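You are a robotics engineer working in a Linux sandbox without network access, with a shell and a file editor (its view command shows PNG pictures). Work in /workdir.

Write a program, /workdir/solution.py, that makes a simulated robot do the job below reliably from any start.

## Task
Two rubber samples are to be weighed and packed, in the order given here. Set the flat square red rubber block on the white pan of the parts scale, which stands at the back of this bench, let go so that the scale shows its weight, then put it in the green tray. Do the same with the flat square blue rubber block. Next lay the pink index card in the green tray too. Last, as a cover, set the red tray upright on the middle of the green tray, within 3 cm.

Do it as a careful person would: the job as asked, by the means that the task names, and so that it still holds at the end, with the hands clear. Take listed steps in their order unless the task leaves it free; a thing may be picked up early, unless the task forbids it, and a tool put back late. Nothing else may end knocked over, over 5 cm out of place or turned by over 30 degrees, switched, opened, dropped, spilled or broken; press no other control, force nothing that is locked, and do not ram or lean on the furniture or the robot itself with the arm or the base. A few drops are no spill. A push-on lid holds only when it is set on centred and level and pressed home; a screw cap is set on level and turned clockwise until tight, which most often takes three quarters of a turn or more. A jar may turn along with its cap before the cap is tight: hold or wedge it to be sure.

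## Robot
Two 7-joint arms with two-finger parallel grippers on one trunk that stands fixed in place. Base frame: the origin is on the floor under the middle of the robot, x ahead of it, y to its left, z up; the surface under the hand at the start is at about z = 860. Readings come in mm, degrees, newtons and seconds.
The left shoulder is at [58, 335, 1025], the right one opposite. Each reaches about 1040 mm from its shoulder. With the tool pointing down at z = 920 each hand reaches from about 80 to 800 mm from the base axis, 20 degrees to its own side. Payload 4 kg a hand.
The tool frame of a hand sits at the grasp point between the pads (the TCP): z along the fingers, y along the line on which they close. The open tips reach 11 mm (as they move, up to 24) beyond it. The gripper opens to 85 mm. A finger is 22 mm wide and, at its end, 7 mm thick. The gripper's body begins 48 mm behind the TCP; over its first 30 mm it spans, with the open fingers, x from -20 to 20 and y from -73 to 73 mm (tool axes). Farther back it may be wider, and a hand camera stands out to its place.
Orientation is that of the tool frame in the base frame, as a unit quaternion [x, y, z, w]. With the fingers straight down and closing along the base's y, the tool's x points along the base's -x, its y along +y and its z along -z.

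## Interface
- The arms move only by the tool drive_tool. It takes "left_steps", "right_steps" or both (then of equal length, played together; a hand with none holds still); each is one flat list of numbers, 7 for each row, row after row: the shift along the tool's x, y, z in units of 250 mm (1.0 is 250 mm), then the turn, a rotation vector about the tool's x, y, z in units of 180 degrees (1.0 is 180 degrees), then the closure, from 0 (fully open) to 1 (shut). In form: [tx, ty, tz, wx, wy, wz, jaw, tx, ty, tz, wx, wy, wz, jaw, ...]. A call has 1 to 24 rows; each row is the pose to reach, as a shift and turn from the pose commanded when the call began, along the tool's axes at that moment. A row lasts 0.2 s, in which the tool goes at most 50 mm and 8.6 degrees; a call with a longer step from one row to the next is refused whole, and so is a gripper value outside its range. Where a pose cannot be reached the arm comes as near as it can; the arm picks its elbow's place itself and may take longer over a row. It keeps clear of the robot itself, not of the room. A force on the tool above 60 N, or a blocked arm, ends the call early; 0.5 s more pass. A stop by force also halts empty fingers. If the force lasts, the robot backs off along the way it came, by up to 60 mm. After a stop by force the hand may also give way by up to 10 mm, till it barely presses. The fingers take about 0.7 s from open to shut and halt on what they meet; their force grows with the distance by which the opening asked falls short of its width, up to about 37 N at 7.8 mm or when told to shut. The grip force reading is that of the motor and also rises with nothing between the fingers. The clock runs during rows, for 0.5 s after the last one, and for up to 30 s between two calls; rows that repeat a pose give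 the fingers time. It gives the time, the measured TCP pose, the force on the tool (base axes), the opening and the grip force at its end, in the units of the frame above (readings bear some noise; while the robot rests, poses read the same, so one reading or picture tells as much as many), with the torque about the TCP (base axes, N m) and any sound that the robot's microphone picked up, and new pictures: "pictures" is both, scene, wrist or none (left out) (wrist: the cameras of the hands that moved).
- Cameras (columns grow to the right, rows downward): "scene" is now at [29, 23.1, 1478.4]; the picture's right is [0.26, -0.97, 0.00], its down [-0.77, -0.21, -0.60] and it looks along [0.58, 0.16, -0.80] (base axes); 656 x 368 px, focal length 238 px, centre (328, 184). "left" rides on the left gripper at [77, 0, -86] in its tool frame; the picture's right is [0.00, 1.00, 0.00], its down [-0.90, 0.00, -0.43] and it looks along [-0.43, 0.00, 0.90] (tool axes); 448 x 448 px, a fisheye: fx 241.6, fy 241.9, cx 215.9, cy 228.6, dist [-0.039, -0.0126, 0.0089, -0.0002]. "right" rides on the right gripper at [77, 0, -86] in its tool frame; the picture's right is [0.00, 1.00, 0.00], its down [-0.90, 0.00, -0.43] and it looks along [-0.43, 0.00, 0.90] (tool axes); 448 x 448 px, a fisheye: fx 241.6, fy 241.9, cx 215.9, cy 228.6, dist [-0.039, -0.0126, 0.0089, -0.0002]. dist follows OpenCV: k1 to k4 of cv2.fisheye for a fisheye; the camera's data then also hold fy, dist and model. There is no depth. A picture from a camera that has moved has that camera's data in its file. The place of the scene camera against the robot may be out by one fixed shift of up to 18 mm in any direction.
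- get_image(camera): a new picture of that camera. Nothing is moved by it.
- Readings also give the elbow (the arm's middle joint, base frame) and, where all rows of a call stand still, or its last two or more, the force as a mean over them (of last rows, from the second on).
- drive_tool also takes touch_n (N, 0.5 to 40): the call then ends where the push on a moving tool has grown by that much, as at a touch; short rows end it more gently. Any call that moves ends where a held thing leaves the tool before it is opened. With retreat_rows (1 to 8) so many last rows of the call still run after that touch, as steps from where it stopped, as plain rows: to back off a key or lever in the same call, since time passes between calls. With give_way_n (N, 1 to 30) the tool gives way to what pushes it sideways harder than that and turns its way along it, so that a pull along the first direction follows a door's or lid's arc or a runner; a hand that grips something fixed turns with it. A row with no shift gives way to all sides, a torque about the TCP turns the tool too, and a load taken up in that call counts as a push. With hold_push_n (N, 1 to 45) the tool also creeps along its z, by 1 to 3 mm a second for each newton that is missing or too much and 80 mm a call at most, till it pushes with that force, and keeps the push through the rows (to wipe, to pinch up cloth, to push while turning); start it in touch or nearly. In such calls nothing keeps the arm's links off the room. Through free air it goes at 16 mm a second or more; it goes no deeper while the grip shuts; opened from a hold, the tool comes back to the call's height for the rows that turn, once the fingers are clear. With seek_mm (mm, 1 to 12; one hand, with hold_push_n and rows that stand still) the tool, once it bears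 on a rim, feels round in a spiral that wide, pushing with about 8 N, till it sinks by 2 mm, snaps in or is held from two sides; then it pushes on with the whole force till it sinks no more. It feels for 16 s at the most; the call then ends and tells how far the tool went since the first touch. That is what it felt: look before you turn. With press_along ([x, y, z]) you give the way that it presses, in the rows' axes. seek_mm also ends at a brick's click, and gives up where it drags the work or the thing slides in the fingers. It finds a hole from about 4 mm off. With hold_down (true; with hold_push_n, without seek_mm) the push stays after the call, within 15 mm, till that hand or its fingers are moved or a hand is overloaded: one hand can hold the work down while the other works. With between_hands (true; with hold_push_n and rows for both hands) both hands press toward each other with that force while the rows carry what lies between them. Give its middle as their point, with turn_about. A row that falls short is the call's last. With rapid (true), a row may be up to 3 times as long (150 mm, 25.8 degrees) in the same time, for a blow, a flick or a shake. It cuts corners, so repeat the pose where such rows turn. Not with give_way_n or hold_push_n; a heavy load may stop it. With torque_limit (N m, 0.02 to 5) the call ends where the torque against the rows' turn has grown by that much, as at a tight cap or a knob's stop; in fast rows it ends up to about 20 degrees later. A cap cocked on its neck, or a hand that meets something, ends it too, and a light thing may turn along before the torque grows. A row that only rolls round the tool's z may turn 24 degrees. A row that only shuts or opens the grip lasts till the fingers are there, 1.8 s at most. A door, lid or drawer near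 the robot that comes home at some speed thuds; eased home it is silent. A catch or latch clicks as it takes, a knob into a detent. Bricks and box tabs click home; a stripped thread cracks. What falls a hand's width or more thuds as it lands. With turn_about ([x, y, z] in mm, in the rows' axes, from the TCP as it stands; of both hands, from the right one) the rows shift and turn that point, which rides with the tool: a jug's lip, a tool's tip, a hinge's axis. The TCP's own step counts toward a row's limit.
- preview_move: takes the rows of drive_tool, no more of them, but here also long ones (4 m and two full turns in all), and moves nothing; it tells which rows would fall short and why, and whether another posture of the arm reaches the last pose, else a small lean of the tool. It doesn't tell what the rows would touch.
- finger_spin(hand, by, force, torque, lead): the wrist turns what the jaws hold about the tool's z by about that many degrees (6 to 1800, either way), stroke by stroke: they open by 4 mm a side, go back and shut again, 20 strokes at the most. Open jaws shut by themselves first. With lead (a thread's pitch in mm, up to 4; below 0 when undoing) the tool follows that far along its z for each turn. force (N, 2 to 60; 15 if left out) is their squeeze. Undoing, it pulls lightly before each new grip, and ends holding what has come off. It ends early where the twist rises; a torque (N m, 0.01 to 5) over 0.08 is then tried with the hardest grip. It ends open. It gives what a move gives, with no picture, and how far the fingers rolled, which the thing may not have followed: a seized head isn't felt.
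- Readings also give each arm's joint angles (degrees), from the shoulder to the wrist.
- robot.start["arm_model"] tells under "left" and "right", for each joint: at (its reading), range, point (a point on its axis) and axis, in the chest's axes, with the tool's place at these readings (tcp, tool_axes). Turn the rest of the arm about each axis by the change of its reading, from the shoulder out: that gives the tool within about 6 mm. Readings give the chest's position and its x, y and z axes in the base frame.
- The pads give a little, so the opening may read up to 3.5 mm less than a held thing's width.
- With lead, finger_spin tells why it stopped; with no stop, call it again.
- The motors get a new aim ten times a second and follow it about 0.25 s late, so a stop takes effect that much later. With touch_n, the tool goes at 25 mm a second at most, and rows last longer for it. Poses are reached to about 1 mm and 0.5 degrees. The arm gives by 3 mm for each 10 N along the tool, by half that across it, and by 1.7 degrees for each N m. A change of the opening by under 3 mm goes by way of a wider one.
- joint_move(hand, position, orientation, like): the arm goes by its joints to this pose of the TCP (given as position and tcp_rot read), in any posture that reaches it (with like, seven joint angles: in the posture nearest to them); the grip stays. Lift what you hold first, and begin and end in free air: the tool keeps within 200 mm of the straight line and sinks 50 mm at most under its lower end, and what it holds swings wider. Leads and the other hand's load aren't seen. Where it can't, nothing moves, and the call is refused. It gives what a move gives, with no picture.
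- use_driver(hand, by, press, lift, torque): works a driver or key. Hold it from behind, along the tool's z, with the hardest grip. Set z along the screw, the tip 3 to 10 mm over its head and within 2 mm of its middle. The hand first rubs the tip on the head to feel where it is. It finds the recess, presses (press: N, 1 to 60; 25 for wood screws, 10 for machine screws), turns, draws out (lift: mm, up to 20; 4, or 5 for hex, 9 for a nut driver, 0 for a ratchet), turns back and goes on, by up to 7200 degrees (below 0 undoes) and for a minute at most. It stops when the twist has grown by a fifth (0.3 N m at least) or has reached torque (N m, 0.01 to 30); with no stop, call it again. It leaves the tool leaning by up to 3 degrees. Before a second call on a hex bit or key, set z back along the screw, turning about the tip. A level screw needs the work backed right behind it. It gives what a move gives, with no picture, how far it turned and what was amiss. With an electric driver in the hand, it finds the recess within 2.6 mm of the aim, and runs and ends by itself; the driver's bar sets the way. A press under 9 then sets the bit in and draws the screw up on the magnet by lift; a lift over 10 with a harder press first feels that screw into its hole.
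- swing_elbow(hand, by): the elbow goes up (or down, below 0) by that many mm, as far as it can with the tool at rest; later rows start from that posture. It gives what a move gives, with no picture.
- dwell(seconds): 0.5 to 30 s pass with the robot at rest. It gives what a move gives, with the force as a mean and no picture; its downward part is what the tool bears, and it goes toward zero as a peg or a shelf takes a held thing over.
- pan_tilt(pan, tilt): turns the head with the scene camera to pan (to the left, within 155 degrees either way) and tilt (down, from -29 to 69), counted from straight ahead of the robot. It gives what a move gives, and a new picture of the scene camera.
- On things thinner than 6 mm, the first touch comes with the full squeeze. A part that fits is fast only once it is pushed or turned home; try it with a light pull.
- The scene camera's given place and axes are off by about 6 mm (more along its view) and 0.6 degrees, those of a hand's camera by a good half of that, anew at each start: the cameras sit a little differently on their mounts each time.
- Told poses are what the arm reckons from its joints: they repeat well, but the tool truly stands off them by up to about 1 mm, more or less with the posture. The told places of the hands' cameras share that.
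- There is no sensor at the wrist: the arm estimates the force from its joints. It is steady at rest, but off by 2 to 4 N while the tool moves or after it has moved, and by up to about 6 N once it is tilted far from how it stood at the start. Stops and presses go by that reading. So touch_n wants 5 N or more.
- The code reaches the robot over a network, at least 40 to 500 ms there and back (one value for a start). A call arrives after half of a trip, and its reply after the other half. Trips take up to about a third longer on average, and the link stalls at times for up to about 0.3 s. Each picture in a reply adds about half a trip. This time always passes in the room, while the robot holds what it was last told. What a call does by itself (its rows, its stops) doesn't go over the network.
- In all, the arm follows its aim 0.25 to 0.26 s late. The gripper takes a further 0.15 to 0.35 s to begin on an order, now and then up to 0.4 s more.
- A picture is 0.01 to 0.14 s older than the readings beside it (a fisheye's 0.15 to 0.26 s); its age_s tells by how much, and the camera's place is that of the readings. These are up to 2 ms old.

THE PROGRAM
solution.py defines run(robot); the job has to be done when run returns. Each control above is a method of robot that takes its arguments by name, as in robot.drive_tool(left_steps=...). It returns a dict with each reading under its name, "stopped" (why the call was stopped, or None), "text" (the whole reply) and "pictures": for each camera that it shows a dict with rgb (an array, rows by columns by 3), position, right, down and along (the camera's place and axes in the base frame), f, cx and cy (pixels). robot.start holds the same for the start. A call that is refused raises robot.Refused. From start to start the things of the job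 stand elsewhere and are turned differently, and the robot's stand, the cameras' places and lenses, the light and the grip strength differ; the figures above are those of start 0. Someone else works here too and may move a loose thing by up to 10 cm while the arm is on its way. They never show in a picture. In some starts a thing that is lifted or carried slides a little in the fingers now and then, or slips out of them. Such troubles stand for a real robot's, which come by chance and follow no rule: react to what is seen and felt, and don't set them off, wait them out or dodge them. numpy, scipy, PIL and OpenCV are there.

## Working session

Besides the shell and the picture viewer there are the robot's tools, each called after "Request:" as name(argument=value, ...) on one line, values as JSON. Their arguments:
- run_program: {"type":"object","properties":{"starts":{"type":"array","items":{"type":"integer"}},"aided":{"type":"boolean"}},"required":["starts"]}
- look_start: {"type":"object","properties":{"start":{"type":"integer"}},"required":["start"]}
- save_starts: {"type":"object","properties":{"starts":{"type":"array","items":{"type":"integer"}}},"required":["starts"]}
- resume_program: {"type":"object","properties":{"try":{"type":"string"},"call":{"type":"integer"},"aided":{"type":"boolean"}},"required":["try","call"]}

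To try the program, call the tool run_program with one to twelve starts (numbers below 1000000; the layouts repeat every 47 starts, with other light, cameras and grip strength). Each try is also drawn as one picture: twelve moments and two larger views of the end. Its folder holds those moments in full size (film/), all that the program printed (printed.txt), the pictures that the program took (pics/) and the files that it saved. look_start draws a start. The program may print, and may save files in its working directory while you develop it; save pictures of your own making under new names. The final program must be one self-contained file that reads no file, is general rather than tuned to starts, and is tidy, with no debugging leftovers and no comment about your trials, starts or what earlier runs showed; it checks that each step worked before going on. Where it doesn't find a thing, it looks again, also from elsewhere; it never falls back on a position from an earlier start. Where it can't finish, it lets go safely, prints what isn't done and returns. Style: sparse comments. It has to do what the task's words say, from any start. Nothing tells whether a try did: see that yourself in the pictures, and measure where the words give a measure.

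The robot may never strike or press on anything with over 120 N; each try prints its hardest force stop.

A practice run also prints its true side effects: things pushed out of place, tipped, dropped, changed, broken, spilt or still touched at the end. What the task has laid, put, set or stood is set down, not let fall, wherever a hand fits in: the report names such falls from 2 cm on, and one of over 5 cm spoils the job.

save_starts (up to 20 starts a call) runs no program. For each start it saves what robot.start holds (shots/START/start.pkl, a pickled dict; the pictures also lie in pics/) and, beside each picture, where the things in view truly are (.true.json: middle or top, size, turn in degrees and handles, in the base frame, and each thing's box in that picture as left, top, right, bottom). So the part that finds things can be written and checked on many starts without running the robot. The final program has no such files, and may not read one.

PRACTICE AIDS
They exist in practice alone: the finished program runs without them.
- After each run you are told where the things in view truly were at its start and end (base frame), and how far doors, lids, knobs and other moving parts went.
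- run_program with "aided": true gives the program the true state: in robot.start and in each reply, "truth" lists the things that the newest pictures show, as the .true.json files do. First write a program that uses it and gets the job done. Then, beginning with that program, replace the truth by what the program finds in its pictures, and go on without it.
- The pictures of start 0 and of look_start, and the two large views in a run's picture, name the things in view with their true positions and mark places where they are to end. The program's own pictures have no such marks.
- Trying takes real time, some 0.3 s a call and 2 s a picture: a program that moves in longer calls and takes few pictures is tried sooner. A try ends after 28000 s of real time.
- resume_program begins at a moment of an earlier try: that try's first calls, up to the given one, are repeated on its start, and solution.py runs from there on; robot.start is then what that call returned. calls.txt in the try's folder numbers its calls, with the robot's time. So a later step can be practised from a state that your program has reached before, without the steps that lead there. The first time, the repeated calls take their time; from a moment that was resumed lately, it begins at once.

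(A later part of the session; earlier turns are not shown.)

```bash
cd /workdir && cat dev/p4_plan.py
```

```text
# ---------------------------------------------------------------- planning

UPPER_ARM, FOREARM = 421.0, 314.5
BLOCK_TILTS = (-35, -28, -20, -10, 0, 10, 17, 24, 30, 36, 42, 47, 52, 57, 61)


@functools.lru_cache(maxsize=None)
def hand_points(opening):
    """Points on the hand, less the very ends of the fingers, which work right above a surface."""
    points = np.concatenate([box_points(low, high, 12 if high[2] > -30 else 26) for low, high in hand_boxes(opening)])
    points[:, 2] = np.minimum(points[:, 2], tip_reach(opening) - 5)
    return points[points[:, 2] > -230]


def fingertips(opening):
    return box_corners((-11, -opening / 2 - 7, tip_reach(opening)), (11, opening / 2 + 7, tip_reach(opening)))[::2]


def posture_cost(T):
    """How awkward the poses are for the arm; infinite where it cannot take them."""
    offset = wrist_offset(T)
    distance = norm(offset)
    span = np.clip(distance, NEAREST, UPPER_ARM + FOREARM)
    slope = np.arctan2(offset[..., 2], norm(offset[..., :2])) - np.arccos(
        np.clip((span ** 2 + FOREARM ** 2 - UPPER_ARM ** 2) / (2 * span * FOREARM), -1, 1))
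    outward = offset[..., :2] / norm(offset[..., :2])[..., None]
    bend = np.degrees(np.arccos(np.clip(
        (T[..., :2, 2] * outward).sum(-1) * np.cos(slope) + T[..., 2, 2] * np.sin(slope), -1, 1)))
    roll = np.abs(tool_coordinates(T)[..., 3] - azimuth(T) - 180)
    cost = (roll / 90) ** 2 + (np.maximum(roll - 115, 0) / 12) ** 2 + (tilt_of(T) / 30) ** 2 \
        + (np.maximum(distance - 705, 0) / 20) ** 2 + (np.maximum(320 - distance, 0) / 25) ** 2 \
        + (np.maximum(22 - bend, 0) / 6) ** 2
    return np.where((distance < NEAREST) | (distance > FARTHEST + 0.5) | (bend > 113) | (roll > 150), np.inf, cost)


# Tool poses in the thing's frame before and after the fingers close; a flush grasp has the fingertips on the bench.
Grasp = collections.namedtuple("Grasp", "before after width opening cost flush", defaults=[False])


def pinch(tips, closing, tilt, width):
    """The tool pose whose fingers close along that line and end at that point, leant about the line by tilt."""
    up = upward(closing)
    ahead, c, s = np.cross(up, closing), math.cos(math.radians(tilt)), math.sin(math.radians(tilt))
    T = np.eye(4)
    T[:3, :3] = np.column_stack([c * ahead + s * up, closing, s * ahead - c * up])
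    return shifted(T, tips + 9 * s * ahead + 11 * abs(s) * up - tip_reach(width) * T[:3, 2])


def tray_grasps(tray):
    """Pinches on a wall."""
    for side, half in zip((0, 90, 180, 270), tuple(tray.high[1::-1]) * 2):
        for sign, tilt, along, opening in itertools.product((1, -1), (-12, 0, 12, 24, 34), (-25, 0, 25), (30, 18)):
            tips = np.array([along, half - tray.wall / 2, tray.size[2] - 25])
            T = pose(yaw=side) @ pinch(tips, np.array([0.0, sign, 0]), tilt, tray.wall)
            yield Grasp(T, T, tray.wall, opening, (side % 180 > 0) + (along / 12) ** 2 + (tilt / 20) ** 2 + (opening < 30))


def card_grasps(card):
    """Pinches across the width. Only a deep one is secure, and that needs room below the card."""
    width = card.size[1]
    for closing in np.array([[0.0, 1, 0], [0, -1, 0]]):
        for tilt, along, depth in itertools.product((-10, 0, 10, 18), (-53, -40, -25, 0, 25, 40, 53), (14, 6)):
            T = pinch(np.array([along, 0, -depth]), closing, tilt, width)
            yield Grasp(T, T, width, FULL_OPENING, (along / 40) ** 2 + (tilt / 15) ** 2 + 12 * (depth < 10))
        for tilt, along in itertools.product((-12, -6, 0, 6, 12), (-40, -25, -12, 0, 12, 25, 40)):
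            T = pinch(np.array([along, 0, 0]), closing, tilt, width)
            yield Grasp(T, T, width, FULL_OPENING, (along / 12) ** 2 + 2.5 * abs(tilt), True)


def block_grasps(block):
    """Pinches on two opposite faces, however the block lies. A skew one turns the block as the fingers close."""
    to_block, middle = inverse(block.pose), apply(block.pose, block.middle)
    room = middle[2] - apply(block.pose, block.points)[:, 2].min() - 2.5
    for axis, sign in itertools.product(range(3), (1, -1)):
        closing, width = sign * block.pose[:3, axis], block.size[axis]
        if abs(closing[2]) > 0.65:
            continue
        deepest = min(10, room - abs(closing[2]) * (width / 2 + 12))
        if block.level:
            skews = (-24, -18, -12, -6, 6, 12, 18, 24)
            styles = [(deepest, 0, 22, 0), (deepest, 0, 10, 2)] + [(deepest, s, 26, 1.5 * abs(s)) for s in skews]
        else:
            styles = [(deepest - less, 0, spare, less / 2 + 2 * (spare < 20) + 8 * (axis == 2))
                      for less in (0, 8, 15, 21) for spare in (22, 10) if less < room + deepest - 5]
        for (depth, skew, spare, cost), tilt in itertools.product(styles, BLOCK_TILTS):
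            before, after = (to_block @ pinch(middle - depth * upward(closing), line, tilt, width)
                             for line in (apply(pose(yaw=skew), closing), closing))
            yield Grasp(before, after, width, int(width + spare), cost)


def release_opening(width):
    return int(min(FULL_OPENING - 2, width + (9 if width > 30 else 22)))


class World:
    """What is known about the bench, and the choice of grasps and routes that follows from it."""

    def __init__(self, things):
        self.things = things
        self.pan = None
        self.clutter = Clutter()

    def lying(self):
        return [thing for thing in self.things if thing.pose is not None]

    def distances(self, points, things):
        result = [thing.distance(points) for thing in things]
        if self.pan is not None:
            local = apply(inverse(self.pan), points)
            result.append(np.min([box_distance(local, *box) for box in SCALE_BOXES], 0))
        return result

    def floor(self, points, without=None):
        """The height at which something small would come to rest at each point."""
        def over(frame, half_size):
            return (np.abs(apply(inverse(frame), points)[..., :2]) < half_size).all(-1)

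        levels = [(points[..., 1] < self.clutter.left_edge + 4) * BENCH, over(self.pan, PAN_HALF) * PAN_TOP]
        levels += [over(thing.pose, thing.high[:2]) * (thing.pose[2, 3] + (thing.wall or thing.size[2]))
                   for thing in self.lying() if thing.level and thing is not without]
        return np.max(levels, 0)

    def height_map(self, margin=0, modelled=False):
        """Heights of the clutter, widened by margin cells, with or without the things that have models."""
        ground = self.clutter.voxels[:, :, 0]
        for distance in self.distances(ground, self.lying()):
            self.clutter.cleared |= ndimage.binary_fill_holes(distance < 22)
        heights = ndimage.maximum_filter(self.clutter.heights(), 1 + 2 * margin)
        if not modelled:
            return heights
        solids = [apply(thing.pose, box_points(thing.low, thing.high, 8)) for thing in self.lying()]
        if self.pan is not None:
            solids += [apply(self.pan, box_points(*box, 8)) for box in SCALE_BOXES]
        tops = np.zeros(heights.shape)
        for points in solids:
            np.maximum.at(tops, self.clutter.cells(points), points[:, 2])
        return np.maximum(heights, ndimage.maximum_filter(tops, 3))

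    def hazard_map(self):
        """How much harm a thing would do, or come to, if it fell at each spot."""
        hazards = np.minimum(self.height_map(2, modelled=True) - BENCH, 45) / 8 + (self.height_map(4) > BENCH + 20) * 5
        hazards[:, self.clutter.ys > self.clutter.left_edge - 45] = 15
        if self.pan is not None:
            local = apply(inverse(self.pan), self.clutter.voxels[:, :, 0])
            hazards[box_distance(local, *SCALE_BOXES[0]) < 10] = 1
            hazards[np.min([box_distance(local, *box) for box in SCALE_BOXES[1:]], 0) < 35] = 15
        return ndimage.uniform_filter(hazards, 3)

    def clear_spots(self, near, count=6):
        """Spots of bare bench with room round them, and their costs."""
        spots = self.clutter.voxels[:, :, 0, :2].reshape(-1, 2)
        room = ndimage.distance_transform_edt(self.hazard_map() < 0.1).ravel() * Clutter.CELL
        costs = (np.maximum(60 - room, 0) / 12) ** 2 + norm(spots - near) / 200 + (norm(spots - (560, 100)) / 150) ** 2
        for _ in range(count):
            best = costs.argmin()
            yield spots[best], costs[best]
            costs = costs + 1000 * (norm(spots - spots[best]) < 60)

    def crowding(self, points, heights, without=None):
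        """A cost for each set of points that grows as they near anything, and steeply once they are in it."""
        things = [thing for thing in self.lying() if thing is not without]
        off_bench = np.maximum(points[..., 2] - BENCH + 3, points[..., 1] - self.clutter.left_edge - 2)
        gaps = [d.min(-1) for d in self.distances(points, things) + [off_bench]]
        cost = sum((np.maximum(7 - gap, 0) / 3) ** 2 + 25 * np.maximum(1 - gap, 0) for gap in gaps)
        ground = heights[self.clutter.cells(points)]
        buried = (ground + 4 - points[..., 2]) * (ground > BENCH + 15)
        return cost + np.clip(buried.max(-1), 0, 30) / 4 + np.minimum((buried > 0).sum(-1), 60) / 5

    def placements(self, thing, tool, grip, targets, release, heights):
        """Tool poses that bring a thing, held at grip, to the targets, with their costs; the best comes first."""
        poses, costs = targets
        exact = poses @ inverse(grip)
        turn = tool_coordinates(exact)[:, 3] - tool_coordinates(tool)[3]
        lean = np.maximum(norm(wrist_offset(exact)) - FARTHEST, 0) / 5
        costs = costs + (turn * thing.size[0] / 9000) ** 2 + (lean / (1.5 if thing.wall else 3)) ** 2
        costs = costs + 1000 * ((tilt_of(exact) > 63) | (exact[:, 2, 2] > 0))
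        camera_drop = np.maximum(-exact[:, 2, 0] - 0.55, 0) * 100
        chosen = np.argsort(costs + camera_drop + np.minimum(posture_cost(exact), np.where(lean > 0, 8, np.inf)))[:24]
        tools = within_reach(exact[chosen])
        for _ in range(2):
            astray = apply(poses[chosen], thing.middle[None]) - apply(tools @ grip, thing.middle[None])
            astray[:, 0, 2] = poses[chosen, 2, 3] - apply(tools @ grip, thing.points)[..., 2].min(-1)
            tools = within_reach(shifted(tools, astray[:, 0]))
        costs = costs[chosen] + posture_cost(tools) + self.crowding(apply(tools, hand_points(release)), heights, thing)
        return [(costs[i], tools[i]) for i in np.argsort(costs) if costs[i] < 1000]

    def ranked_grasps(self, thing, grasps, targets):
        """Grasps that suit both the thing's place and its targets, with their costs."""
        tools = thing.pose @ np.array([grasp.before for grasp in grasps])
        tips = apply(tools, np.array([fingertips(grasp.width) for grasp in grasps]))
        costs = posture_cost(tools) + [grasp.cost for grasp in grasps]
        costs[(tips[..., 2] < self.floor(tips, thing) - 1).any(-1)] = np.inf
        heights = self.height_map()
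        chosen = [i for i in np.argsort(costs)[:400] if np.isfinite(costs[i])]
        for i in chosen:
            costs[i] += self.crowding(apply(tools[i], hand_points(grasps[i].opening)), heights)
        ranked = []
        for i in sorted(chosen, key=costs.__getitem__)[:200]:
            if len(ranked) > 4 and costs[i] > min(cost for cost, _ in ranked):
                break
            grasp = grasps[i]
            options = self.placements(thing, tools[i], inverse(grasp.after), targets, release_opening(grasp.width), heights)
            if options:
                ranked.append((costs[i] + options[0][0], grasp))
        return ranked

    def route(self, start, goal, body, load, lowest):
        """Tool coordinates that take the body's points from start to goal, just above everything and above lowest.

        The way bends, and the turn comes early or late, so that a load stays low and over bare bench.
        """
        heights = np.maximum(self.height_map(2, modelled=True), lowest)
        hazards = self.hazard_map()
        sideways = np.array([start[1] - goal[1], goal[0] - start[0]])
        detours = (0, -50, 50, -110, 110, -190, 190) if norm(sideways) > 120 else (0,)
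        spread = np.linspace(0, 1, 2 + int(max(norm(sideways) / 22, norm(goal[3:] - start[3:]) / 5)))[:, None]
        ways = []
        for first, second, turning in itertools.product(detours, detours, (1, 0.5, 2)):
            if load is None and (first != second or turning != 1):
                continue
            track = start + spread * (goal - start)
            track[:, 3:] = start[3:] + spread ** turning * (goal - start)[3:]
            bulge = 6.75 * spread * (1 - spread) * (first * (1 - spread) + second * spread) * 0.6
            track[:, :2] += bulge * sideways / max(norm(sideways), 1)
            poses = within_reach(tool_pose(track))
            steps = norm(np.diff(track[:, :2], axis=0, prepend=track[:1, :2]))
            cost = steps.sum() + 1000 * (norm(wrist_offset(poses)).min() < NEAREST - 10) \
                + 10 * np.maximum(tilt_of(poses) - tilt_of(tool_pose(track)), 0).max() + 15 * (turning != 1)
            if load is not None:
                cost += (steps + 5) @ hazards[self.clutter.cells(apply(poses, load))].mean(-1)
            ways.append((cost, track, steps))
        best = None
        for cost, track, steps in sorted(ways, key=lambda way: way[0])[:25]:
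            track[:, 2] = min(start[2], goal[2])
            for _ in range(2):
                points = apply(within_reach(tool_pose(track)), body)
                track[:, 2] += np.maximum(heights[self.clutter.cells(points)] + 14 - points[..., 2], 0).max(-1)
            apart = np.abs(np.arange(len(track))[:, None] - np.arange(len(track)))
            floor = np.concatenate([[max(start[2], track[0, 2])], track[1:-1, 2], [max(goal[2], track[-1, 2])]])
            track[:, 2] = (floor - 14 * np.maximum(apart - 1, 0)).max(1)
            cost += (steps + 5) @ (track[:, 2] - BENCH) / (150 if load is None else 30)
            if best is None or cost < best[0]:
                best = cost, track
        return best[1]
```

```bash
cd /workdir && sed -n 1,330p dev/p5_job.py
```

```text
# ---------------------------------------------------------------- the robot's skills

# Tool coordinates from which the hand camera sees the whole work area, from all sides.
VANTAGES = np.array([[380, 170, 1090, 70, 0, 0], [400, -110, 1100, 150, 0, 0], [330, 100, 1060, 245, 0, 0],
                     [560, 60, 1080, 215, 15, 0], [780, 130, 1040, 160, 35, 0]], float)
SCALE_VANTAGES = np.array([[330, -150, 1090, 120, 0, 0], [380, -230, 1100, 190, 0, 0], [300, -60, 1100, 90, 0, 0]], float)
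HOME = np.array([390, 190, 1070, 155, 0, 0], float)
STACK_HEIGHT = WALL + 16  # of a block's top in a tray
DETOUR_COST, WORST_COST = 40, 220


class Worker:
    """Keeps track of the things, picks them up and sets them down."""

    def __init__(self, robot):
        self.robot = robot
        self.arm = Arm(robot)
        self.red_block = Thing("red block", "red", (44, 44, 16), corner=1)
        self.blue_block = Thing("blue block", "blue", (44, 44, 16), corner=1)
        self.card = Thing("index card", "pink", (127, 76, 2))
        self.green_tray = Thing("green tray", "green", (150, 120, 35), corner=6, wall=WALL)
        self.red_tray = Thing("red tray", "red", (150, 120, 35), corner=6, wall=WALL)
        self.blocks = self.red_block, self.blue_block
        self.world = World([*self.blocks, self.card, self.green_tray, self.red_tray])
        self.packed = {}  # what lies in the green tray, and where
        self.hand_correction, self.head_correction = np.zeros(6), np.zeros(6)
        self.held = self.grasp = self.grip = self.source = None
        self.rng = np.random.default_rng(0)

    # ---- looking

    def hand_view(self):
        """The exposure wavers, so a glaring picture is taken again."""
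        views = []
        while len(views) < 5 and all(view.glaring for view in views):
            views.append(View(self.arm.picture(), self.hand_correction, self.arm.pose, self.arm.opening))
        return min(views, key=lambda view: view.white[1])

    def head_view(self):
        picture = self.robot.get_image(camera="scene")["pictures"]["scene"]
        view = View(picture, self.head_correction, self.arm.pose, self.arm.opening)
        view.hide_arm(self.arm.joints)
        if self.held:
            view.hide(self.held, self.arm.pose @ self.grip)
        return view

    def survey(self):
        """Looks over the bench from several sides, which also calibrates the cameras."""
        self.arm.park_right_hand()
        self.robot.pan_tilt(pan=5, tilt=52)
        self.arm.set_opening(FULL_OPENING)
        if not self.arm.swing_to(VANTAGES[0]):
            self.unwind()
        views, head_views = [], []
        for vantage in VANTAGES:
            self.arm.move(vantage)
            views.append(self.hand_view())
            if not head_views or views[-1].glaring:
                head_views.append(self.head_view())
        for _ in range(2):
            seen = [(fit.score * min(view.pixels_per_mm(fit.pose[:3, 3]), 0.7), view, thing, fit.pose)
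                    for view in views for thing in self.world.things
                    for fit in sightings(view, thing)[:1] if fit.good(coverage=0.6)]
            self.hand_correction[:] = calibrate(self.hand_correction, [item[1:] for item in seen])
        for _, _, thing, T in sorted(seen, key=lambda item: item[0]):
            self.record(thing, T)
        align(head_views, self.world.lying())
        for view in [view for view in views if not view.glaring] + head_views[1:]:
            self.world.clutter.add(view)
        for view in views:
            self.world.clutter.add_edge(view)
        self.locate_pan(views)
        for thing in self.world.things:
            if thing.pose is None and not any(self.find_level(thing, view) for view in head_views):
                self.find(thing)

    def locate_pan(self, views):
        for vantage in [*SCALE_VANTAGES, None]:
            pans = [(view.pixels_per_mm(T[:3, 3]), T) for view in views for T in [find_pan(view)] if T is not None]
            if pans:
                self.world.pan = max(pans, key=lambda item: item[0])[1]
                return
            if vantage is not None:
                self.arm.move(vantage)
                views = [self.hand_view(), self.head_view()]
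        raise Setback("the scale is not to be seen")

    def look(self):
        """A view from the hand. It also checks the hold on a held thing, and notices things that were moved."""
        view = self.hand_view()
        if self.held:
            self.measure_hold(view)
            view.hide(self.held, self.arm.pose @ self.grip)
        self.world.clutter.add(self.head_view() if view.glaring else view)
        self.world.clutter.add_edge(view)
        for thing in self.world.lying():
            if view.share_without(thing) > 0.3 and thing.level and thing not in self.packed and not view.washes_out(thing):
                self.resight(thing, [view], 0.7)
        return view

    def look_from(self, station):
        self.travel(station, descend=False)
        return self.look()

    def above(self, spot, height, roll=0.0):
        heading = math.degrees(math.atan2(spot[1] - SHOULDER[1], spot[0] - SHOULDER[0])) + 180 + roll
        outward = spot[:2] - SHOULDER[:2]
        spot = SHOULDER[:2] + outward * max(1, NEAREST / norm(outward))
        return tool_coordinates(within_reach(tool_pose([*spot, BENCH + height, heading, 0, 0])))

    def measure_hold(self, view):
        tool, thing = self.arm.pose, self.held
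        self.check_hold()
        fits = []
        for sigma, spans in ((6, 1, 6, 0.7, 4, 1), (10, 5, 2)), ((15, 3, 12, 8, 20, 8), (25, 15, 8, 4, 2)):
            fits.append(Sighting([view], thing, tool @ self.grip, sigma, spans, tool))
            if fits[-1].support > 0.8:
                break
        best = max(fits, key=lambda fit: fit.support)
        if best.support > (0.8 if view.washes_out(thing) else 0.6):
            self.grip = inverse(tool) @ best.pose

    def check_hold(self):
        if self.held and self.arm.opening < self.grasp.width - min(5, self.grasp.width * 0.7):
            thing, self.held = self.held, None
            thing.last_spot = (self.arm.pose @ self.grip)[:2, 3]
            raise Setback(f"the {thing.name} slipped out of the fingers")

    def record(self, thing, T):
        thing.pose, thing.last_spot = T, T[:2, 3]
        if thing is self.green_tray:
            for content, place in self.packed.items():
                self.record(content, T @ place)

    def resight(self, thing, views, coverage):
        """Looks in the views for a thing that lies level, not far from where it was; tells whether it was seen."""
        fits = [fit for view in views for fit in sightings(view, thing, thing.pose[2, 3])
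                if fit.good(4, coverage) and norm(fit.pose[:2, 3] - thing.last_spot) < 150]
        if fits:
            T = max(fits, key=lambda fit: fit.score).pose
            if norm(T[:2, 3] - thing.last_spot) > 8:
                turns = round(float(yaw_of(thing.pose) - yaw_of(T)) / thing.period)
                self.record(thing, T @ pose(yaw=turns * thing.period))
                thing.views = []
        return bool(fits)

    def track(self, view, thing, coverage=0.35):
        """Refines a thing's pose from a view; tells whether it was seen there."""
        if thing.level:
            fit = Sighting([view], thing, thing.pose, spans=(12, 6, 3, 2))
            if fit.good(coverage=coverage):
                self.record(thing, fit.pose)
                return True
        if view.washes_out(thing):
            return self.confirm_from_head(thing)
        if not thing.views:
            return False
        charts = self.charts(thing.views + [view], thing, thing.last_spot)
        middles, turns = np.tile(apply(thing.pose, thing.middle), (10, 1)), np.tile(thing.pose[:3, :3], (10, 1, 1))
        T, _ = refine(charts, middles, turns, (1, 0), self.rng)
        scores = [chart.scores(apply(T, thing.middle)[None], T[None, :3, :3])[0] for chart in charts]
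        if scores[-1] < 0.35 * np.mean(scores[:-1]):
            return False
        self.record(thing, thing.pose @ pose((inverse(thing.pose) @ T)[:3, 3] * (1, 1, 0)) if thing.level else T)
        return True

    def confirm_from_head(self, thing):
        """The head camera is coarse, so it only tells whether the thing may still be where it is thought to be."""
        view = self.head_view()
        if thing.level:
            fit = Sighting([view], thing, thing.pose, spans=(12, 6, 3, 2))
            if fit.good(4, 0.6) and not self.near(thing, fit.pose, 5):
                self.record(thing, fit.pose)
        return view.share_without(thing) < 0.3

    @staticmethod
    def near(thing, expected, distance):
        moved, turned = difference(thing.pose, expected)
        return moved < distance and turned < distance

    # ---- searching

    def charts(self, views, thing, spot):
        lookalikes = [self.red_tray] if thing is self.red_block and self.red_tray.pose is not None else []
        views = [view for view in views if not view.washes_out(thing)] or views
        return [Chart(view, thing, spot, lookalikes) for view in views]

    def candidates(self, view, thing):
        """Spots where a patch of the thing's colour might be, or hide, the thing."""
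        largest = self.red_tray if thing is self.red_block else thing
        for contour in view.blobs(thing.colour):
            spot, sides, _ = cv2.minAreaRect(view.on_plane(contour, BENCH + 15)[:, :2].astype(np.float32))
            on_console = any(box_distance(apply(inverse(self.world.pan), np.array([*spot, BENCH + 15])), *box) < 0
                             for box in SCALE_BOXES[1:])
            if in_work_area(spot) and spot[1] < self.world.clutter.left_edge + 30 and not on_console \
                    and 0.2 * np.prod(thing.size[:2]) < np.prod(sides) < 3 * np.prod(largest.size[:2]):
                yield np.array(spot)

    def examine(self, thing, spot):
        """Looks at a spot from three sides. Returns the score, the pose and the views of the best fit there."""
        height = 115 + thing.size[0] / 3
        views = [self.look_from(self.above(spot, height + more, roll)) for more, roll in ((0, -50), (40, 0), (0, 50))]
        for tray in self.green_tray, self.red_tray:
            if tray.pose is not None and norm(tray.last_spot - spot) < 150:
                self.track(views[1], tray, 0.5)
        T, score = search(self.charts(views, thing, spot), self.world.floor, self.rng)
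        if T is not None and self.world.height_map()[self.world.clutter.cells(apply(T, thing.middle))] > BENCH + 15:
            score *= 0.6
        return score, T, views

    def find(self, thing):
        """Searches for a thing that may lie anyhow: first where it was last, then all over the bench."""
        last = VANTAGES[3, :2] if thing.last_spot is None else thing.last_spot
        thing.pose, thing.views = None, []
        self.packed.pop(thing, None)
        if not self.held:
            self.arm.set_opening(FULL_OPENING)
        tried, best = [], (0.27, None, None)
        for station in [self.above(last, 200), *sorted(VANTAGES, key=lambda v: norm(v[:2] - last)), None]:
            view = self.look_from(station) if station is not None else self.head_view()
            if thing not in self.blocks and (
                    self.find_level(thing, view) or view.washes_out(thing) and self.find_level(thing, self.head_view())):
                return
            for spot in sorted(self.candidates(view, thing), key=lambda spot: norm(spot - last)):
                if best[0] < 0.5 and len(tried) < 5 and all(norm(spot - other) > 50 for other in tried):
                    tried.append(spot)
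                    best = max(best, self.examine(thing, spot), key=lambda found: found[0])
            if best[0] >= 0.5:
                break
        if best[1] is None:
            raise Setback(f"the {thing.name} is not to be seen")
        self.adopt(thing, *best[1:])

    def find_level(self, thing, view):
        """Looks for a thing that lies flat on the bench, or where it belongs in or on the green tray."""
        tray = self.green_tray
        for fit in sightings(view, thing):
            if fit.good(4, 0.6) and self.world.floor(apply(fit.pose, thing.points)).max() < BENCH + 1:
                self.record(thing, fit.pose)
                return True
        if tray.pose is not None:
            for fit in sightings(view, thing, BENCH + (tray.size[2] if thing.wall else STACK_HEIGHT)):
                if fit.good(4, 0.5) and norm(fit.pose[:2, 3] - tray.last_spot) < 25:
                    self.record(thing, fit.pose)
                    return True
        return False

    def adopt(self, thing, T, views):
        T = T if T[2, 2] > 0 else thing.flipped(T)
        if thing in self.blocks:
            T = self.label_up(thing, T, views)
        floor = self.world.floor(T[:3, 3])
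        if T[2, 2] > 0 and tilt_of(T) < 15:
            flat = Sighting(views, thing, pose((*T[:2, 3], floor), yaw_of(T)), spans=(6, 3, 2))
            if flat.support > 0.9 and flat.coverage > 0.6:
                T = flat.pose
            elif tilt_of(T) < 4.5:
                T = pose((*T[:2, 3], floor if abs(T[2, 3] - floor) < 4 else T[2, 3]), yaw_of(T))
        thing.views = views
        self.record(thing, T)

    def label_up(self, block, T, views):
        """Of the two poses that fit a block, the one whose upper face bears the label."""
        sides = [T, block.flipped(T)]
        evidence = [label_contrast(views, block, side) for side in sides]
        if not max(evidence)[0]:
            outward = (T[:2, 3] - SHOULDER[:2]) / norm(T[:2, 3] - SHOULDER[:2])
            facing = T[:2, 2] * (1 if T[:2, 2] @ outward > 0 else -1)
            views.append(self.look_from(self.above(T[:2, 3] + 110 * facing - 60 * outward, 110)))
            evidence = [label_contrast(views, block, side) for side in sides]
        shown = int(evidence[1] > evidence[0])
        return sides[shown if evidence[shown][1] > 0.18 or not evidence[shown][0] else 1 - shown]

    # ---- moving

    def go(self, *waypoints, **options):
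        stopped = self.arm.move(*waypoints, **options)
        if stopped and self.held and "left the tool" in stopped:
            self.arm.wait()
        self.check_hold()
        return stopped

    def travel(self, goal, descend=True):
        goal = tool_coordinates(within_reach(goal)) if goal.ndim == 2 else goal
        body, load = hand_points(int(self.arm.opening)), None
        if self.held:
            load = apply(self.grip, self.held.points)
            body = np.concatenate([body, load])
        lowest = BENCH + (-6 if self.held and self.grasp.flush else 28)
        track = self.world.route(self.arm.coordinates, goal, body, load, lowest)
        stopped = self.go(*track, *[goal][:descend], step=30 if self.held else 40, turn=6.5)
        if stopped:
            raise Setback(f"the arm was stopped on its way ({stopped})")

    def unwind(self):
        """Restores the arm's usual posture, well above the bench."""
        with contextlib.suppress(Setback):
            self.travel(HOME)
        if self.arm.pose[2, 3] > BENCH + 150:
            self.arm.swing_to(HOME)
        self.check_hold()

    def lower(self, target, beyond=0.0, up=UP):
        """Goes down to the target and beyond mm on, till it touches; returns how far above the target it ends."""
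        def height():
            return (self.arm.pose[:3, 3] - target[:3, 3]) @ up

        if height() > 10:
            self.go(shifted(target, 8 * up), step=5, turn=2, touch_n=9)
        for _ in range(3):
            before = height()
            if not self.go(shifted(target, -beyond * up), step=2, turn=2, touch_n=5.5) \
                    or height() < 2.5 or before - height() < 2.5:
                break
        return height()

    def rise(self, by, up=UP):
        self.go(within_reach(shifted(self.arm.pose, by * up)), step=12 if self.held else 15, turn=3)

    # ---- picking up

    def choose_grasp(self, thing, targets, aside):
        """The best grasp, and whether it serves only to set the thing aside for a better one."""
        grasps = list((tray_grasps if thing.wall else card_grasps if thing is self.card else block_grasps)(thing))
        secure = [grasp for grasp in grasps if not grasp.flush]
        plans = [(cost, grasp, False) for cost, grasp in self.world.ranked_grasps(thing, secure, targets())]
        if aside and min([plan[0] for plan in plans], default=np.inf) > DETOUR_COST:
            plans += [(cost + DETOUR_COST, grasp, True) for cost, grasp in self.world.ranked_grasps(thing, grasps, aside())]
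        for cost, grasp, detour in sorted(plans, key=lambda plan: plan[0])[:8]:
            tool = thing.pose @ grasp.before
```

```bash
cd /workdir && sed -n 331,600p dev/p5_job.py; cat dev/debug.py; cat dev/sum.sh; cat dev/lib.py
```

```text
            if cost < WORST_COST and self.arm.can_follow(within_reach(shifted(tool, 80 * UP)), tool):
                return grasp, detour
        raise OutOfReach(f"no grasp on the {thing.name} is in reach")

    def pick(self, thing, targets, aside):
        """Picks a thing up; tells whether it has to be set aside first."""
        for _ in range(5):
            if self.arm.wound_up:
                self.unwind()
            if thing.pose is None:
                self.find(thing)
            grasp, detour = self.choose_grasp(thing, targets, aside)
            self.arm.set_opening(grasp.opening)
            tool, expected = thing.pose @ grasp.before, thing.pose
            up = upward(tool[:3, 1])
            tips = apply(tool, tip_reach(grasp.width) * UP)
            clear = np.clip(((apply(thing.pose, thing.points) - tips) @ up).max(), 2, 35)
            self.travel(shifted(tool, (clear + 75) * up))
            if not self.track(self.look(), thing):
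                self.find(thing)
            elif self.near(thing, expected, 10):
                expected = thing.pose
                self.go(within_reach(shifted(thing.pose @ grasp.before, (clear + 10) * up)), step=15, turn=3)
                if self.track(self.look(), thing, 0.25) and self.near(thing, expected, 4):
                    self.close_on(thing, grasp, up)
                    return detour
                self.rise(50, up)
        raise Setback(f"the {thing.name} does not stay in view")

    def close_on(self, thing, grasp, up):
        target = thing.pose @ grasp.before
        self.go(within_reach(shifted(target, ((self.arm.pose - target)[:3, 3] @ up) * up)), step=5, turn=2)
        obstructed = self.lower(target, 7 if grasp.flush else 0, up) > 4
        if not obstructed:
            self.arm.set_opening(grasp.width - 10 if thing is self.card else 0)
        if obstructed or not -2.5 < self.arm.opening - grasp.width < (3 if np.allclose(grasp.before, grasp.after) else 18):
            self.arm.set_opening(grasp.opening)
            self.rise(50, up)
            thing.pose = None
            raise Setback(f"the fingers did not get hold of the {thing.name}")
        self.source = self.arm.pose
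        self.held, self.grasp = thing, grasp
        self.grip = inverse(self.source) @ target @ inverse(grasp.after)
        thing.pose, thing.views = None, []
        self.packed.pop(thing, None)
        if not grasp.flush:
            self.rise(30, up)
            self.look()

    # ---- setting down

    def choose_placement(self, targets):
        options = self.world.placements(self.held, self.arm.pose, self.grip, targets(), release_opening(self.grasp.width),
                                        self.world.height_map())
        for _ in range(2):
            for cost, tool in options[:5]:
                if cost < WORST_COST and self.arm.can_follow(within_reach(shifted(tool, 70 * UP)), tool):
                    return tool
            if not self.arm.wound_up or self.grasp.flush:
                break
            self.unwind()
        raise Setback(f"there is no way to set the {self.held.name} down there")

    def place(self, targets, base=None):
        """Sets the held thing down on one of the targets; base is the loose thing that they belong to."""
        thing = self.held
        for _ in range(5):
            tool = self.choose_placement(targets)
            if self.grasp.flush:
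                self.travel(shifted(tool, 8 * UP))
                self.go(shifted(tool, 2 * UP), step=3)
                return self.release()
            hover = shifted(tool, (45 if base and thing in self.blocks else 30) * UP)
            if thing.wall:
                inward = (tool @ self.grip)[:3, 3] - tool[:3, 3]
                aside = 45 * np.sign(inward @ tool[:3, 1]) * tool[:3, 1] - 30 * tool[:3, 0]
                hover = shifted(hover, aside * (1, 1, 0))
            expected = base and base.pose
            self.travel(hover)
            view = self.look()
            if base and not self.track(view, base, 0.2):
                if not self.resight(base, [view, self.head_view()], 0.3):
                    self.find(base)
            if base and not self.near(base, expected, 8):
                continue
            previous, tool = tool, self.choose_placement(targets)
            if difference(previous, tool)[0] > 25 or difference(previous, tool)[1] > 20:
                continue
            self.go(within_reach(shifted(tool, (hover[2, 3] - previous[2, 3]) * UP)), step=12, turn=3)
            if -22 < self.lower(tool, beyond=25) < (12 if thing is self.card else 8):
                return self.release()
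            self.rise(45)
        raise Setback(f"the {thing.name} could not be set down")

    def release(self):
        thing, self.held = self.held, None
        self.record(thing, self.arm.pose @ self.grip)
        self.arm.set_opening(release_opening(self.grasp.width))
        self.go(within_reach(shifted(self.arm.pose, 35 * UP)), step=8, turn=2)
        self.rise(55)

    def put_back(self):
        """Sets the held thing down where it was taken, or failing that right here."""
        thing = self.held
        try:
            self.travel(shifted(self.source, 30 * UP))
        except Setback:
            if not self.held:
                raise
        self.lower(shifted(self.arm.pose, (BENCH - apply(self.arm.pose @ self.grip, thing.points)[:, 2].min()) * UP), 3)
        self.release()
        thing.pose = None

    def inspect(self, thing, height):
        """Finds out how a thing lies that was just set down level at that height."""
        self.record(thing, pose((*thing.last_spot, height), yaw_of(thing.pose)))
        view = self.look()
        if norm(thing.last_spot - self.green_tray.last_spot) < 80 and not thing.wall:
            self.track(view, self.green_tray)
        if not self.track(view, thing):
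            self.find(thing)


# ---------------------------------------------------------------- the job

ATTEMPTS = 12


def as_targets(pairs):
    poses, costs = zip(*pairs)
    return np.array(poses), np.array(costs, float)


class Job(Worker):
    # ---- where things go; each target is a pose, with a cost, whose height is that of the support

    def on_pan(self):
        return as_targets((self.world.pan @ pose((*spot, 0), yaw), norm(spot) / 10)
                          for spot in ((0, 0), (-12, 18), (0, 25), (15, 20)) for yaw in range(0, 360, 10))

    def in_tray(self, block):
        tray, targets = self.green_tray, []
        others = [other for other in self.packed if other is not block]
        for x, y, yaw in itertools.product((-40, -33, -27, 27, 33, 40), (-12, 0, 12), range(0, 360, 15)):
            T = tray.pose @ pose((x, y, WALL), yaw)
            rim = apply(T, block.points[block.points[:, 2] > 15])
            gap = min(other.distance(rim).min() for other in [tray] + others)
            side_room = abs(x) - 22 * (abs(math.cos(math.radians(yaw))) + abs(math.sin(math.radians(yaw))))
            targets.append((T, (max(0, 10 - gap) / 2) ** 2 + (max(0, 8 - side_room) / 4) ** 2 + abs(y) / 10
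                            + abs(abs(x) - 33) / 12 + abs(wrap(yaw, 90)) / 40))
        return as_targets(targets)

    def on_blocks(self):
        return as_targets((self.green_tray.pose @ pose((x, y, STACK_HEIGHT), yaw), abs(x) + abs(y))
                          for x in (-2, 0, 2) for y in (-2, 0, 2) for yaw in (0, 180))

    def on_green_tray(self):
        return as_targets((self.green_tray.pose @ pose(self.green_tray.size * UP, yaw), 0) for yaw in (0, 180))

    def on_bare_bench(self, block):
        """Poses from which a block ends label up, or else a quarter turn nearer to that."""
        pitches = {0: 0, 25: 2, 45: 6}
        if block.pose is None or block.pose[2, 2] < -0.3:
            pitches.update({90: 20, 180: 60})
        return as_targets((pose((*spot, BENCH), yaw) @ pose(turn=(pitch, 0, 0)) @ pose(yaw=side), cost + extra)
                          for spot, cost in self.world.clear_spots(block.last_spot) for pitch, extra in pitches.items()
                          for yaw in range(0, 360, 20) for side in range(0, 360, 90))

    def over_edge(self):
        """Poses of the card with one end beyond the edge of the bench, where the fingers can take it deeply."""
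        card, targets = self.card, []
        heights, y = self.world.height_map(3, modelled=True), self.world.clutter.left_edge - 30
        for x, yaw in itertools.product(range(340, 720, 15), (-90, 90)):
            T = pose((x, y, BENCH), yaw)
            covered = heights[self.world.clutter.cells(apply(T, card.points * (1.3, 1.6, 1)))] > BENCH + 10
            targets.append((T, 60 * covered.mean() + 10 * covered.any() + abs(x - card.last_spot[0]) / 60))
        return as_targets(targets)

    # ---- checks

    def weighed(self, block):
        self.robot.dwell(seconds=2)
        return block.level and abs(block.pose[2, 3] - PAN_TOP) < 4 and block.lies_within(self.world.pan, PAN_HALF - 3)

    def stowed(self, thing):
        tray = self.green_tray
        if thing.pose[2, 2] < 0.98 or apply(thing.pose, thing.points)[:, 2].max() > BENCH + tray.size[2] \
                or not thing.lies_within(tray.pose, tray.high[:2]):
            return False
        self.packed[thing] = inverse(tray.pose) @ thing.pose
        return True

    def covers(self, tray):
        below = self.green_tray
        return tray.level and abs(tray.pose[2, 3] - BENCH - below.size[2]) < 4 and norm(tray.last_spot - below.last_spot) < 14

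    # ---- steps

    def transfer(self, thing, targets, base, check):
        """Brings a thing to one of the targets, and tries again till the check finds it there."""
        aside = None if thing.wall else self.over_edge if thing is self.card else lambda: self.on_bare_bench(thing)
        for _ in range(ATTEMPTS):
            try:
                if self.held:
                    self.put_back()
                if base and base.pose is None:
                    self.find(base)
                if not self.pick(thing, targets, aside):
                    self.place(targets, base)
                    self.inspect(thing, targets()[0][0, 2, 3])
                    if check(thing):
                        return True
                    print(f"The {thing.name} does not lie as it should.")
                elif thing is self.card:
                    self.place(aside)
                    self.inspect(thing, BENCH)
                else:
                    self.place(aside)
                    thing.pose = None
            except OutOfReach as setback:
                if check(thing):
                    return True
                print(f"Setback: {setback}.")
                thing.pose = None
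            except Setback as setback:
                print(f"Setback: {setback}.")
                self.back_off()
        return False

    def back_off(self):
        with contextlib.suppress(Setback):
            if not self.held:
                self.rise(60)

    def run(self):
        steps = []
        for block in self.blocks:
            steps += [(f"weigh the {block.name}", block, self.on_pan, None, self.weighed),
                      (f"put the {block.name} in the green tray", block, functools.partial(self.in_tray, block),
                       self.green_tray, self.stowed)]
        steps += [("lay the index card in the green tray", self.card, self.on_blocks, self.green_tray, self.stowed),
                  ("set the red tray on the green tray", self.red_tray, self.on_green_tray, self.green_tray, self.covers)]
        try:
            self.survey()
            while steps and self.transfer(*steps[0][1:]):
                print("Done:", steps.pop(0)[0])
            if self.held:
                self.put_back()
        except Setback as setback:
            print(f"Setback: {setback}.")
        self.back_off()
        if steps:
            print("Not done:", "; ".join(step[0] for step in steps))


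def run(robot):
    Job(robot).run()


# ======== development logging
import pickle as _pk, time as _tm
_LAST = {}; _MOVED = lambda t: _LOG[-1]['poses'][t.name] is not t.pose; _LOG = []; _ROUTES = []; _J = [None]
def _f(T): return '(%.1f,%.1f,%.1f y%.1f t%.1f)' % (*T[:3,3], yaw_of(T), tilt_of(T))
import builtins as _b
_OUT = open('dev.txt', 'w'); _JOINTS = open('joints.txt', 'w')
def _say(*a): _b.print('%6.1f #%d' % (_J[0].arm.reply['time'], _N[0]), *a, file=_OUT, flush=True)
def print(*a):
    _say('***', *a)
    if not a[0].startswith('Done'): _b.print(*a)
_N = [0]; _TRUTH = [None]
class _R:
    def __init__(s, r): s.r = r; s.start = r.start; s.Refused = r.Refused
    def __getattr__(s, n):
        def call(**k):
            out = getattr(s.r, n)(**k); _N[0] += 1
            if out.get('truth') and out.get('pictures'): _TRUTH[0] = out['truth']
            if n == 'preview_move' and 'fall short' in out['text']: _say('preview', out['text'][:200])
            if n in ('drive_tool', 'joint_move', 'swing_elbow'): _b.print(_N[0], n, out['left_position'], out['left_joint angles'], out['left_elbow'], file=_JOINTS, flush=True)
            if n == 'drive_tool':
                extra = [l for l in out['text'].split('\n') if any(w in l for w in ('sound', 'heard', 'thud', 'short'))]
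                if out['stopped'] or extra: _say('   stop', str(out['stopped'])[:110], out['left_position'], out['left_contact_force'], out['left_opening'], extra)
            return out
        return call
def _true(thing, T):
    name = {'red block':'rubber sample','blue block':'rubber sample','green tray':'green parts tray','red tray':'red parts tray'}.get(thing.name, thing.name)
    c = [t for t in _TRUTH[0] or [] if t['name'] == name]
    if not c: return ''
    m = apply(T, thing.middle); t = min(c, key=lambda t: norm(np.array(t['centre']) - m))
    return 'err %s yaw %.1f truetilt %s' % ((m - t['centre']).round(1), wrap(yaw_of(T) - t['yaw'], thing.period), t['tilt'])
def _wrap(cls, name, after):
    f = getattr(cls, name)
    def g(self, *a, **k):
        t0 = _tm.process_time(); r = f(self, *a, **k); after(self, r, _tm.process_time() - t0, *a, **k); return r
    setattr(cls, name, g)
_pic = Arm.picture
def _picture(self):
    p = _pic(self); j = _J[0]
    _LOG.append(dict(n=_N[0], picture=p, tool=self.pose, opening=self.opening, correction=j.hand_correction, truth=_TRUTH[0], held=j.held and j.held.name, grip=j.grip, poses={t.name: t.pose for t in j.world.things}, pan=j.world.pan))
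    return p
Arm.picture = _picture
_wrap(Job, 'survey', lambda s, r, dt: (_say('survey cpu %.1f' % dt, s.hand_correction.round(2), s.head_correction.round(1), 'pan', s.world.pan is not None and _f(s.world.pan), 'edge', s.world.clutter.left_edge), [_say('  ', t.name, t.pose is not None and _f(t.pose)) for t in s.world.things]))
_wrap(Job, 'track', lambda s, r, dt, v, t, *a, **k: _say('track', t.name, r, _f(t.pose), _true(t, t.pose)))
_wrap(Job, 'find', lambda s, r, dt, t, *a, **k: _say('FOUND', t.name, _f(t.pose), 'up %.2f' % t.pose[2, 2], _true(t, t.pose)))
_wrap(Job, 'measure_hold', lambda s, r, dt, v: s.held and _say('hold', s.held.name, _f(s.arm.pose @ s.grip), _true(s.held, s.arm.pose @ s.grip), 'open', s.arm.opening))
_wrap(Job, 'choose_grasp', lambda s, g, dt, t, *a: _say('grasp', t.name, _f(t.pose @ g[0].before), 'open', g[0].opening, 'detour' * g[1], 'flush' * g[0].flush, 'cost %.1f cpu %.1f' % (g[0].cost, dt)))
_wrap(World, 'ranked_grasps', lambda s, r, dt, *a: _say('   ranked', len(r), sorted(round(c, 1) for c, _ in r)[:3]))
_wrap(Job, 'examine', lambda s, r, dt, t, spot: _say('examine', t.name, spot.round(), 'score %.2f' % r[0], r[1] is not None and _f(r[1])))
_wrap(Job, 'resight', lambda s, r, dt, t, *a: r and _say('resight', t.name, _f(t.pose), _true(t, t.pose)) if r and _LAST.get(t.name) is not t.pose and not _LAST.__setitem__(t.name, t.pose) and not t.views and _MOVED(t) else None)
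_wrap(Job, 'choose_placement', lambda s, T, dt, *a: _say('placement', _f(T), 'thing', _f(T @ s.grip), 'cpu %.1f' % dt))
_wrap(Job, 'lower', lambda s, r, dt, *a, **k: _say('lower ends %.1f' % r, s.arm.reply['left_contact_force'], s.arm.reply['left_joint angles']))
_wrap(World, 'route', lambda s, r, dt, a, b, body, load, low: load is not None and (_say('route', a[:4].round(), r[len(r)//2, :3].round(), b[:4].round(), 'top %.0f cpu %.1f' % (r[:,2].max(), dt)), _ROUTES.append((len(_LOG), r, load))))
def run(robot):
    _J[0] = job = Job(_R(robot))
    try: job.run()
    finally: _pk.dump(_LOG, open('log.pkl', 'wb')); _pk.dump(_ROUTES, open('routes.pkl', 'wb'))
#!/bin/sh
# short digest of dev logs
for d in "$@"; do echo "== $d"; grep -E '\*\*\*|FOUND|examine|resight|False|survey|left the tool|preview' $d/dev.txt | grep -v 'Done' | cut -c1-170; done
import pickle, sys, time, glob, json
sys.path.insert(0,'dev')
from tab import truth
from PIL import Image
for f in sorted(glob.glob('dev/p[0-9]_*.py')): exec(open(f).read())
np.set_printoptions(precision=2,suppress=True,linewidth=200)
def mk():
    return [Thing('redb','red',(44,44,16),1),Thing('blueb','blue',(44,44,16),1),Thing('index card','pink',(127,76,2)),Thing('green parts tray','green',(150,120,35),6,4),Thing('red parts tray','red',(150,120,35),6,4)]
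def true_poses(T):
    out={}
    for t in T:
        n=t['name']
        if n=='rubber sample':
            if t['centre'][0]>1100: continue
            n='redb' if t['centre'][0]>540 else 'blueb'
        if 'yaw' in t and 'centre' in t: out[n]=pose([*t['centre'][:2],t['foot_top_z'][0]],t['yaw'])
        if n=='parts scale pan': out[n]=pose(t['top'],t['yaw'])
    return out
def draw(view,items,sc=1):
    im=cv2.resize(view.raw.astype(np.uint8),None,fx=sc,fy=sc,interpolation=cv2.INTER_CUBIC)
    b=cv2.resize(view.blocked.astype(np.uint8),None,fx=sc,fy=sc)
    cs,_=cv2.findContours(b,cv2.RETR_LIST,cv2.CHAIN_APPROX_NONE); cv2.drawContours(im,cs,-1,(255,160,0),1)
    for th,T in items:
        for u in outline(view,th,T)[1]: cv2.circle(im,tuple(((u+.5)*sc-.5).round().astype(int)),1,(0,255,255),-1)
    return im
def sheet(ims,cols,f='dev/m.png'):
    h=max(i.shape[0] for i in ims); w=max(i.shape[1] for i in ims)
    M=np.zeros((h*((len(ims)+cols-1)//cols),w*cols,3),np.uint8)
    for k,i in enumerate(ims):
        if i.ndim==2: i=np.dstack([i]*3)
        M[k//cols*h:k//cols*h+i.shape[0],k%cols*w:k%cols*w+i.shape[1]]=i
    Image.fromarray(M).save(f)
def load(run):
    return pickle.load(open(glob.glob(f'runs/{run}_*/log.pkl')[0] if len(str(run))==3 else f'runs/{run}/log.pkl','rb'))
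class _Fake:
    start=pickle.load(open('shots/0/start.pkl','rb'))
def view_of(e,job=None):
    v=View(e['picture'],e['correction'],e['tool'],e['opening'])
    return v
def world_at(log,k):
    j=Job(_Fake()); th={t.name:t for t in j.world.things}
    for e in log[:k+1]:
        v=view_of(e)
        if e['held']: v.hide(th[e['held']],e['tool']@e['grip'])
        j.world.clutter.add(v); j.world.clutter.add_edge(v)
        for n,T in e['poses'].items(): th[n].pose=T
        j.world.height_map()
    e=log[max(k,5)]
    for n,T in e['poses'].items(): th[n].pose=T
    j.world.pan=e['pan']
    return j
def hm(h,sc=4):
    im=cv2.applyColorMap(np.clip((h-BENCH)*255/140,0,255).astype(np.uint8)[::-1,::-1],cv2.COLORMAP_TURBO)[...,::-1]
    return cv2.resize(im,None,fx=sc,fy=sc,interpolation=cv2.INTER_NEAREST)
def edit(p,*pairs):
    s=open(p).read()
    for a,b in pairs:
        assert s.count(a)==1,(p,a,s.count(a))
        s=s.replace(a,b)
    open(p,'w').write(s)
```

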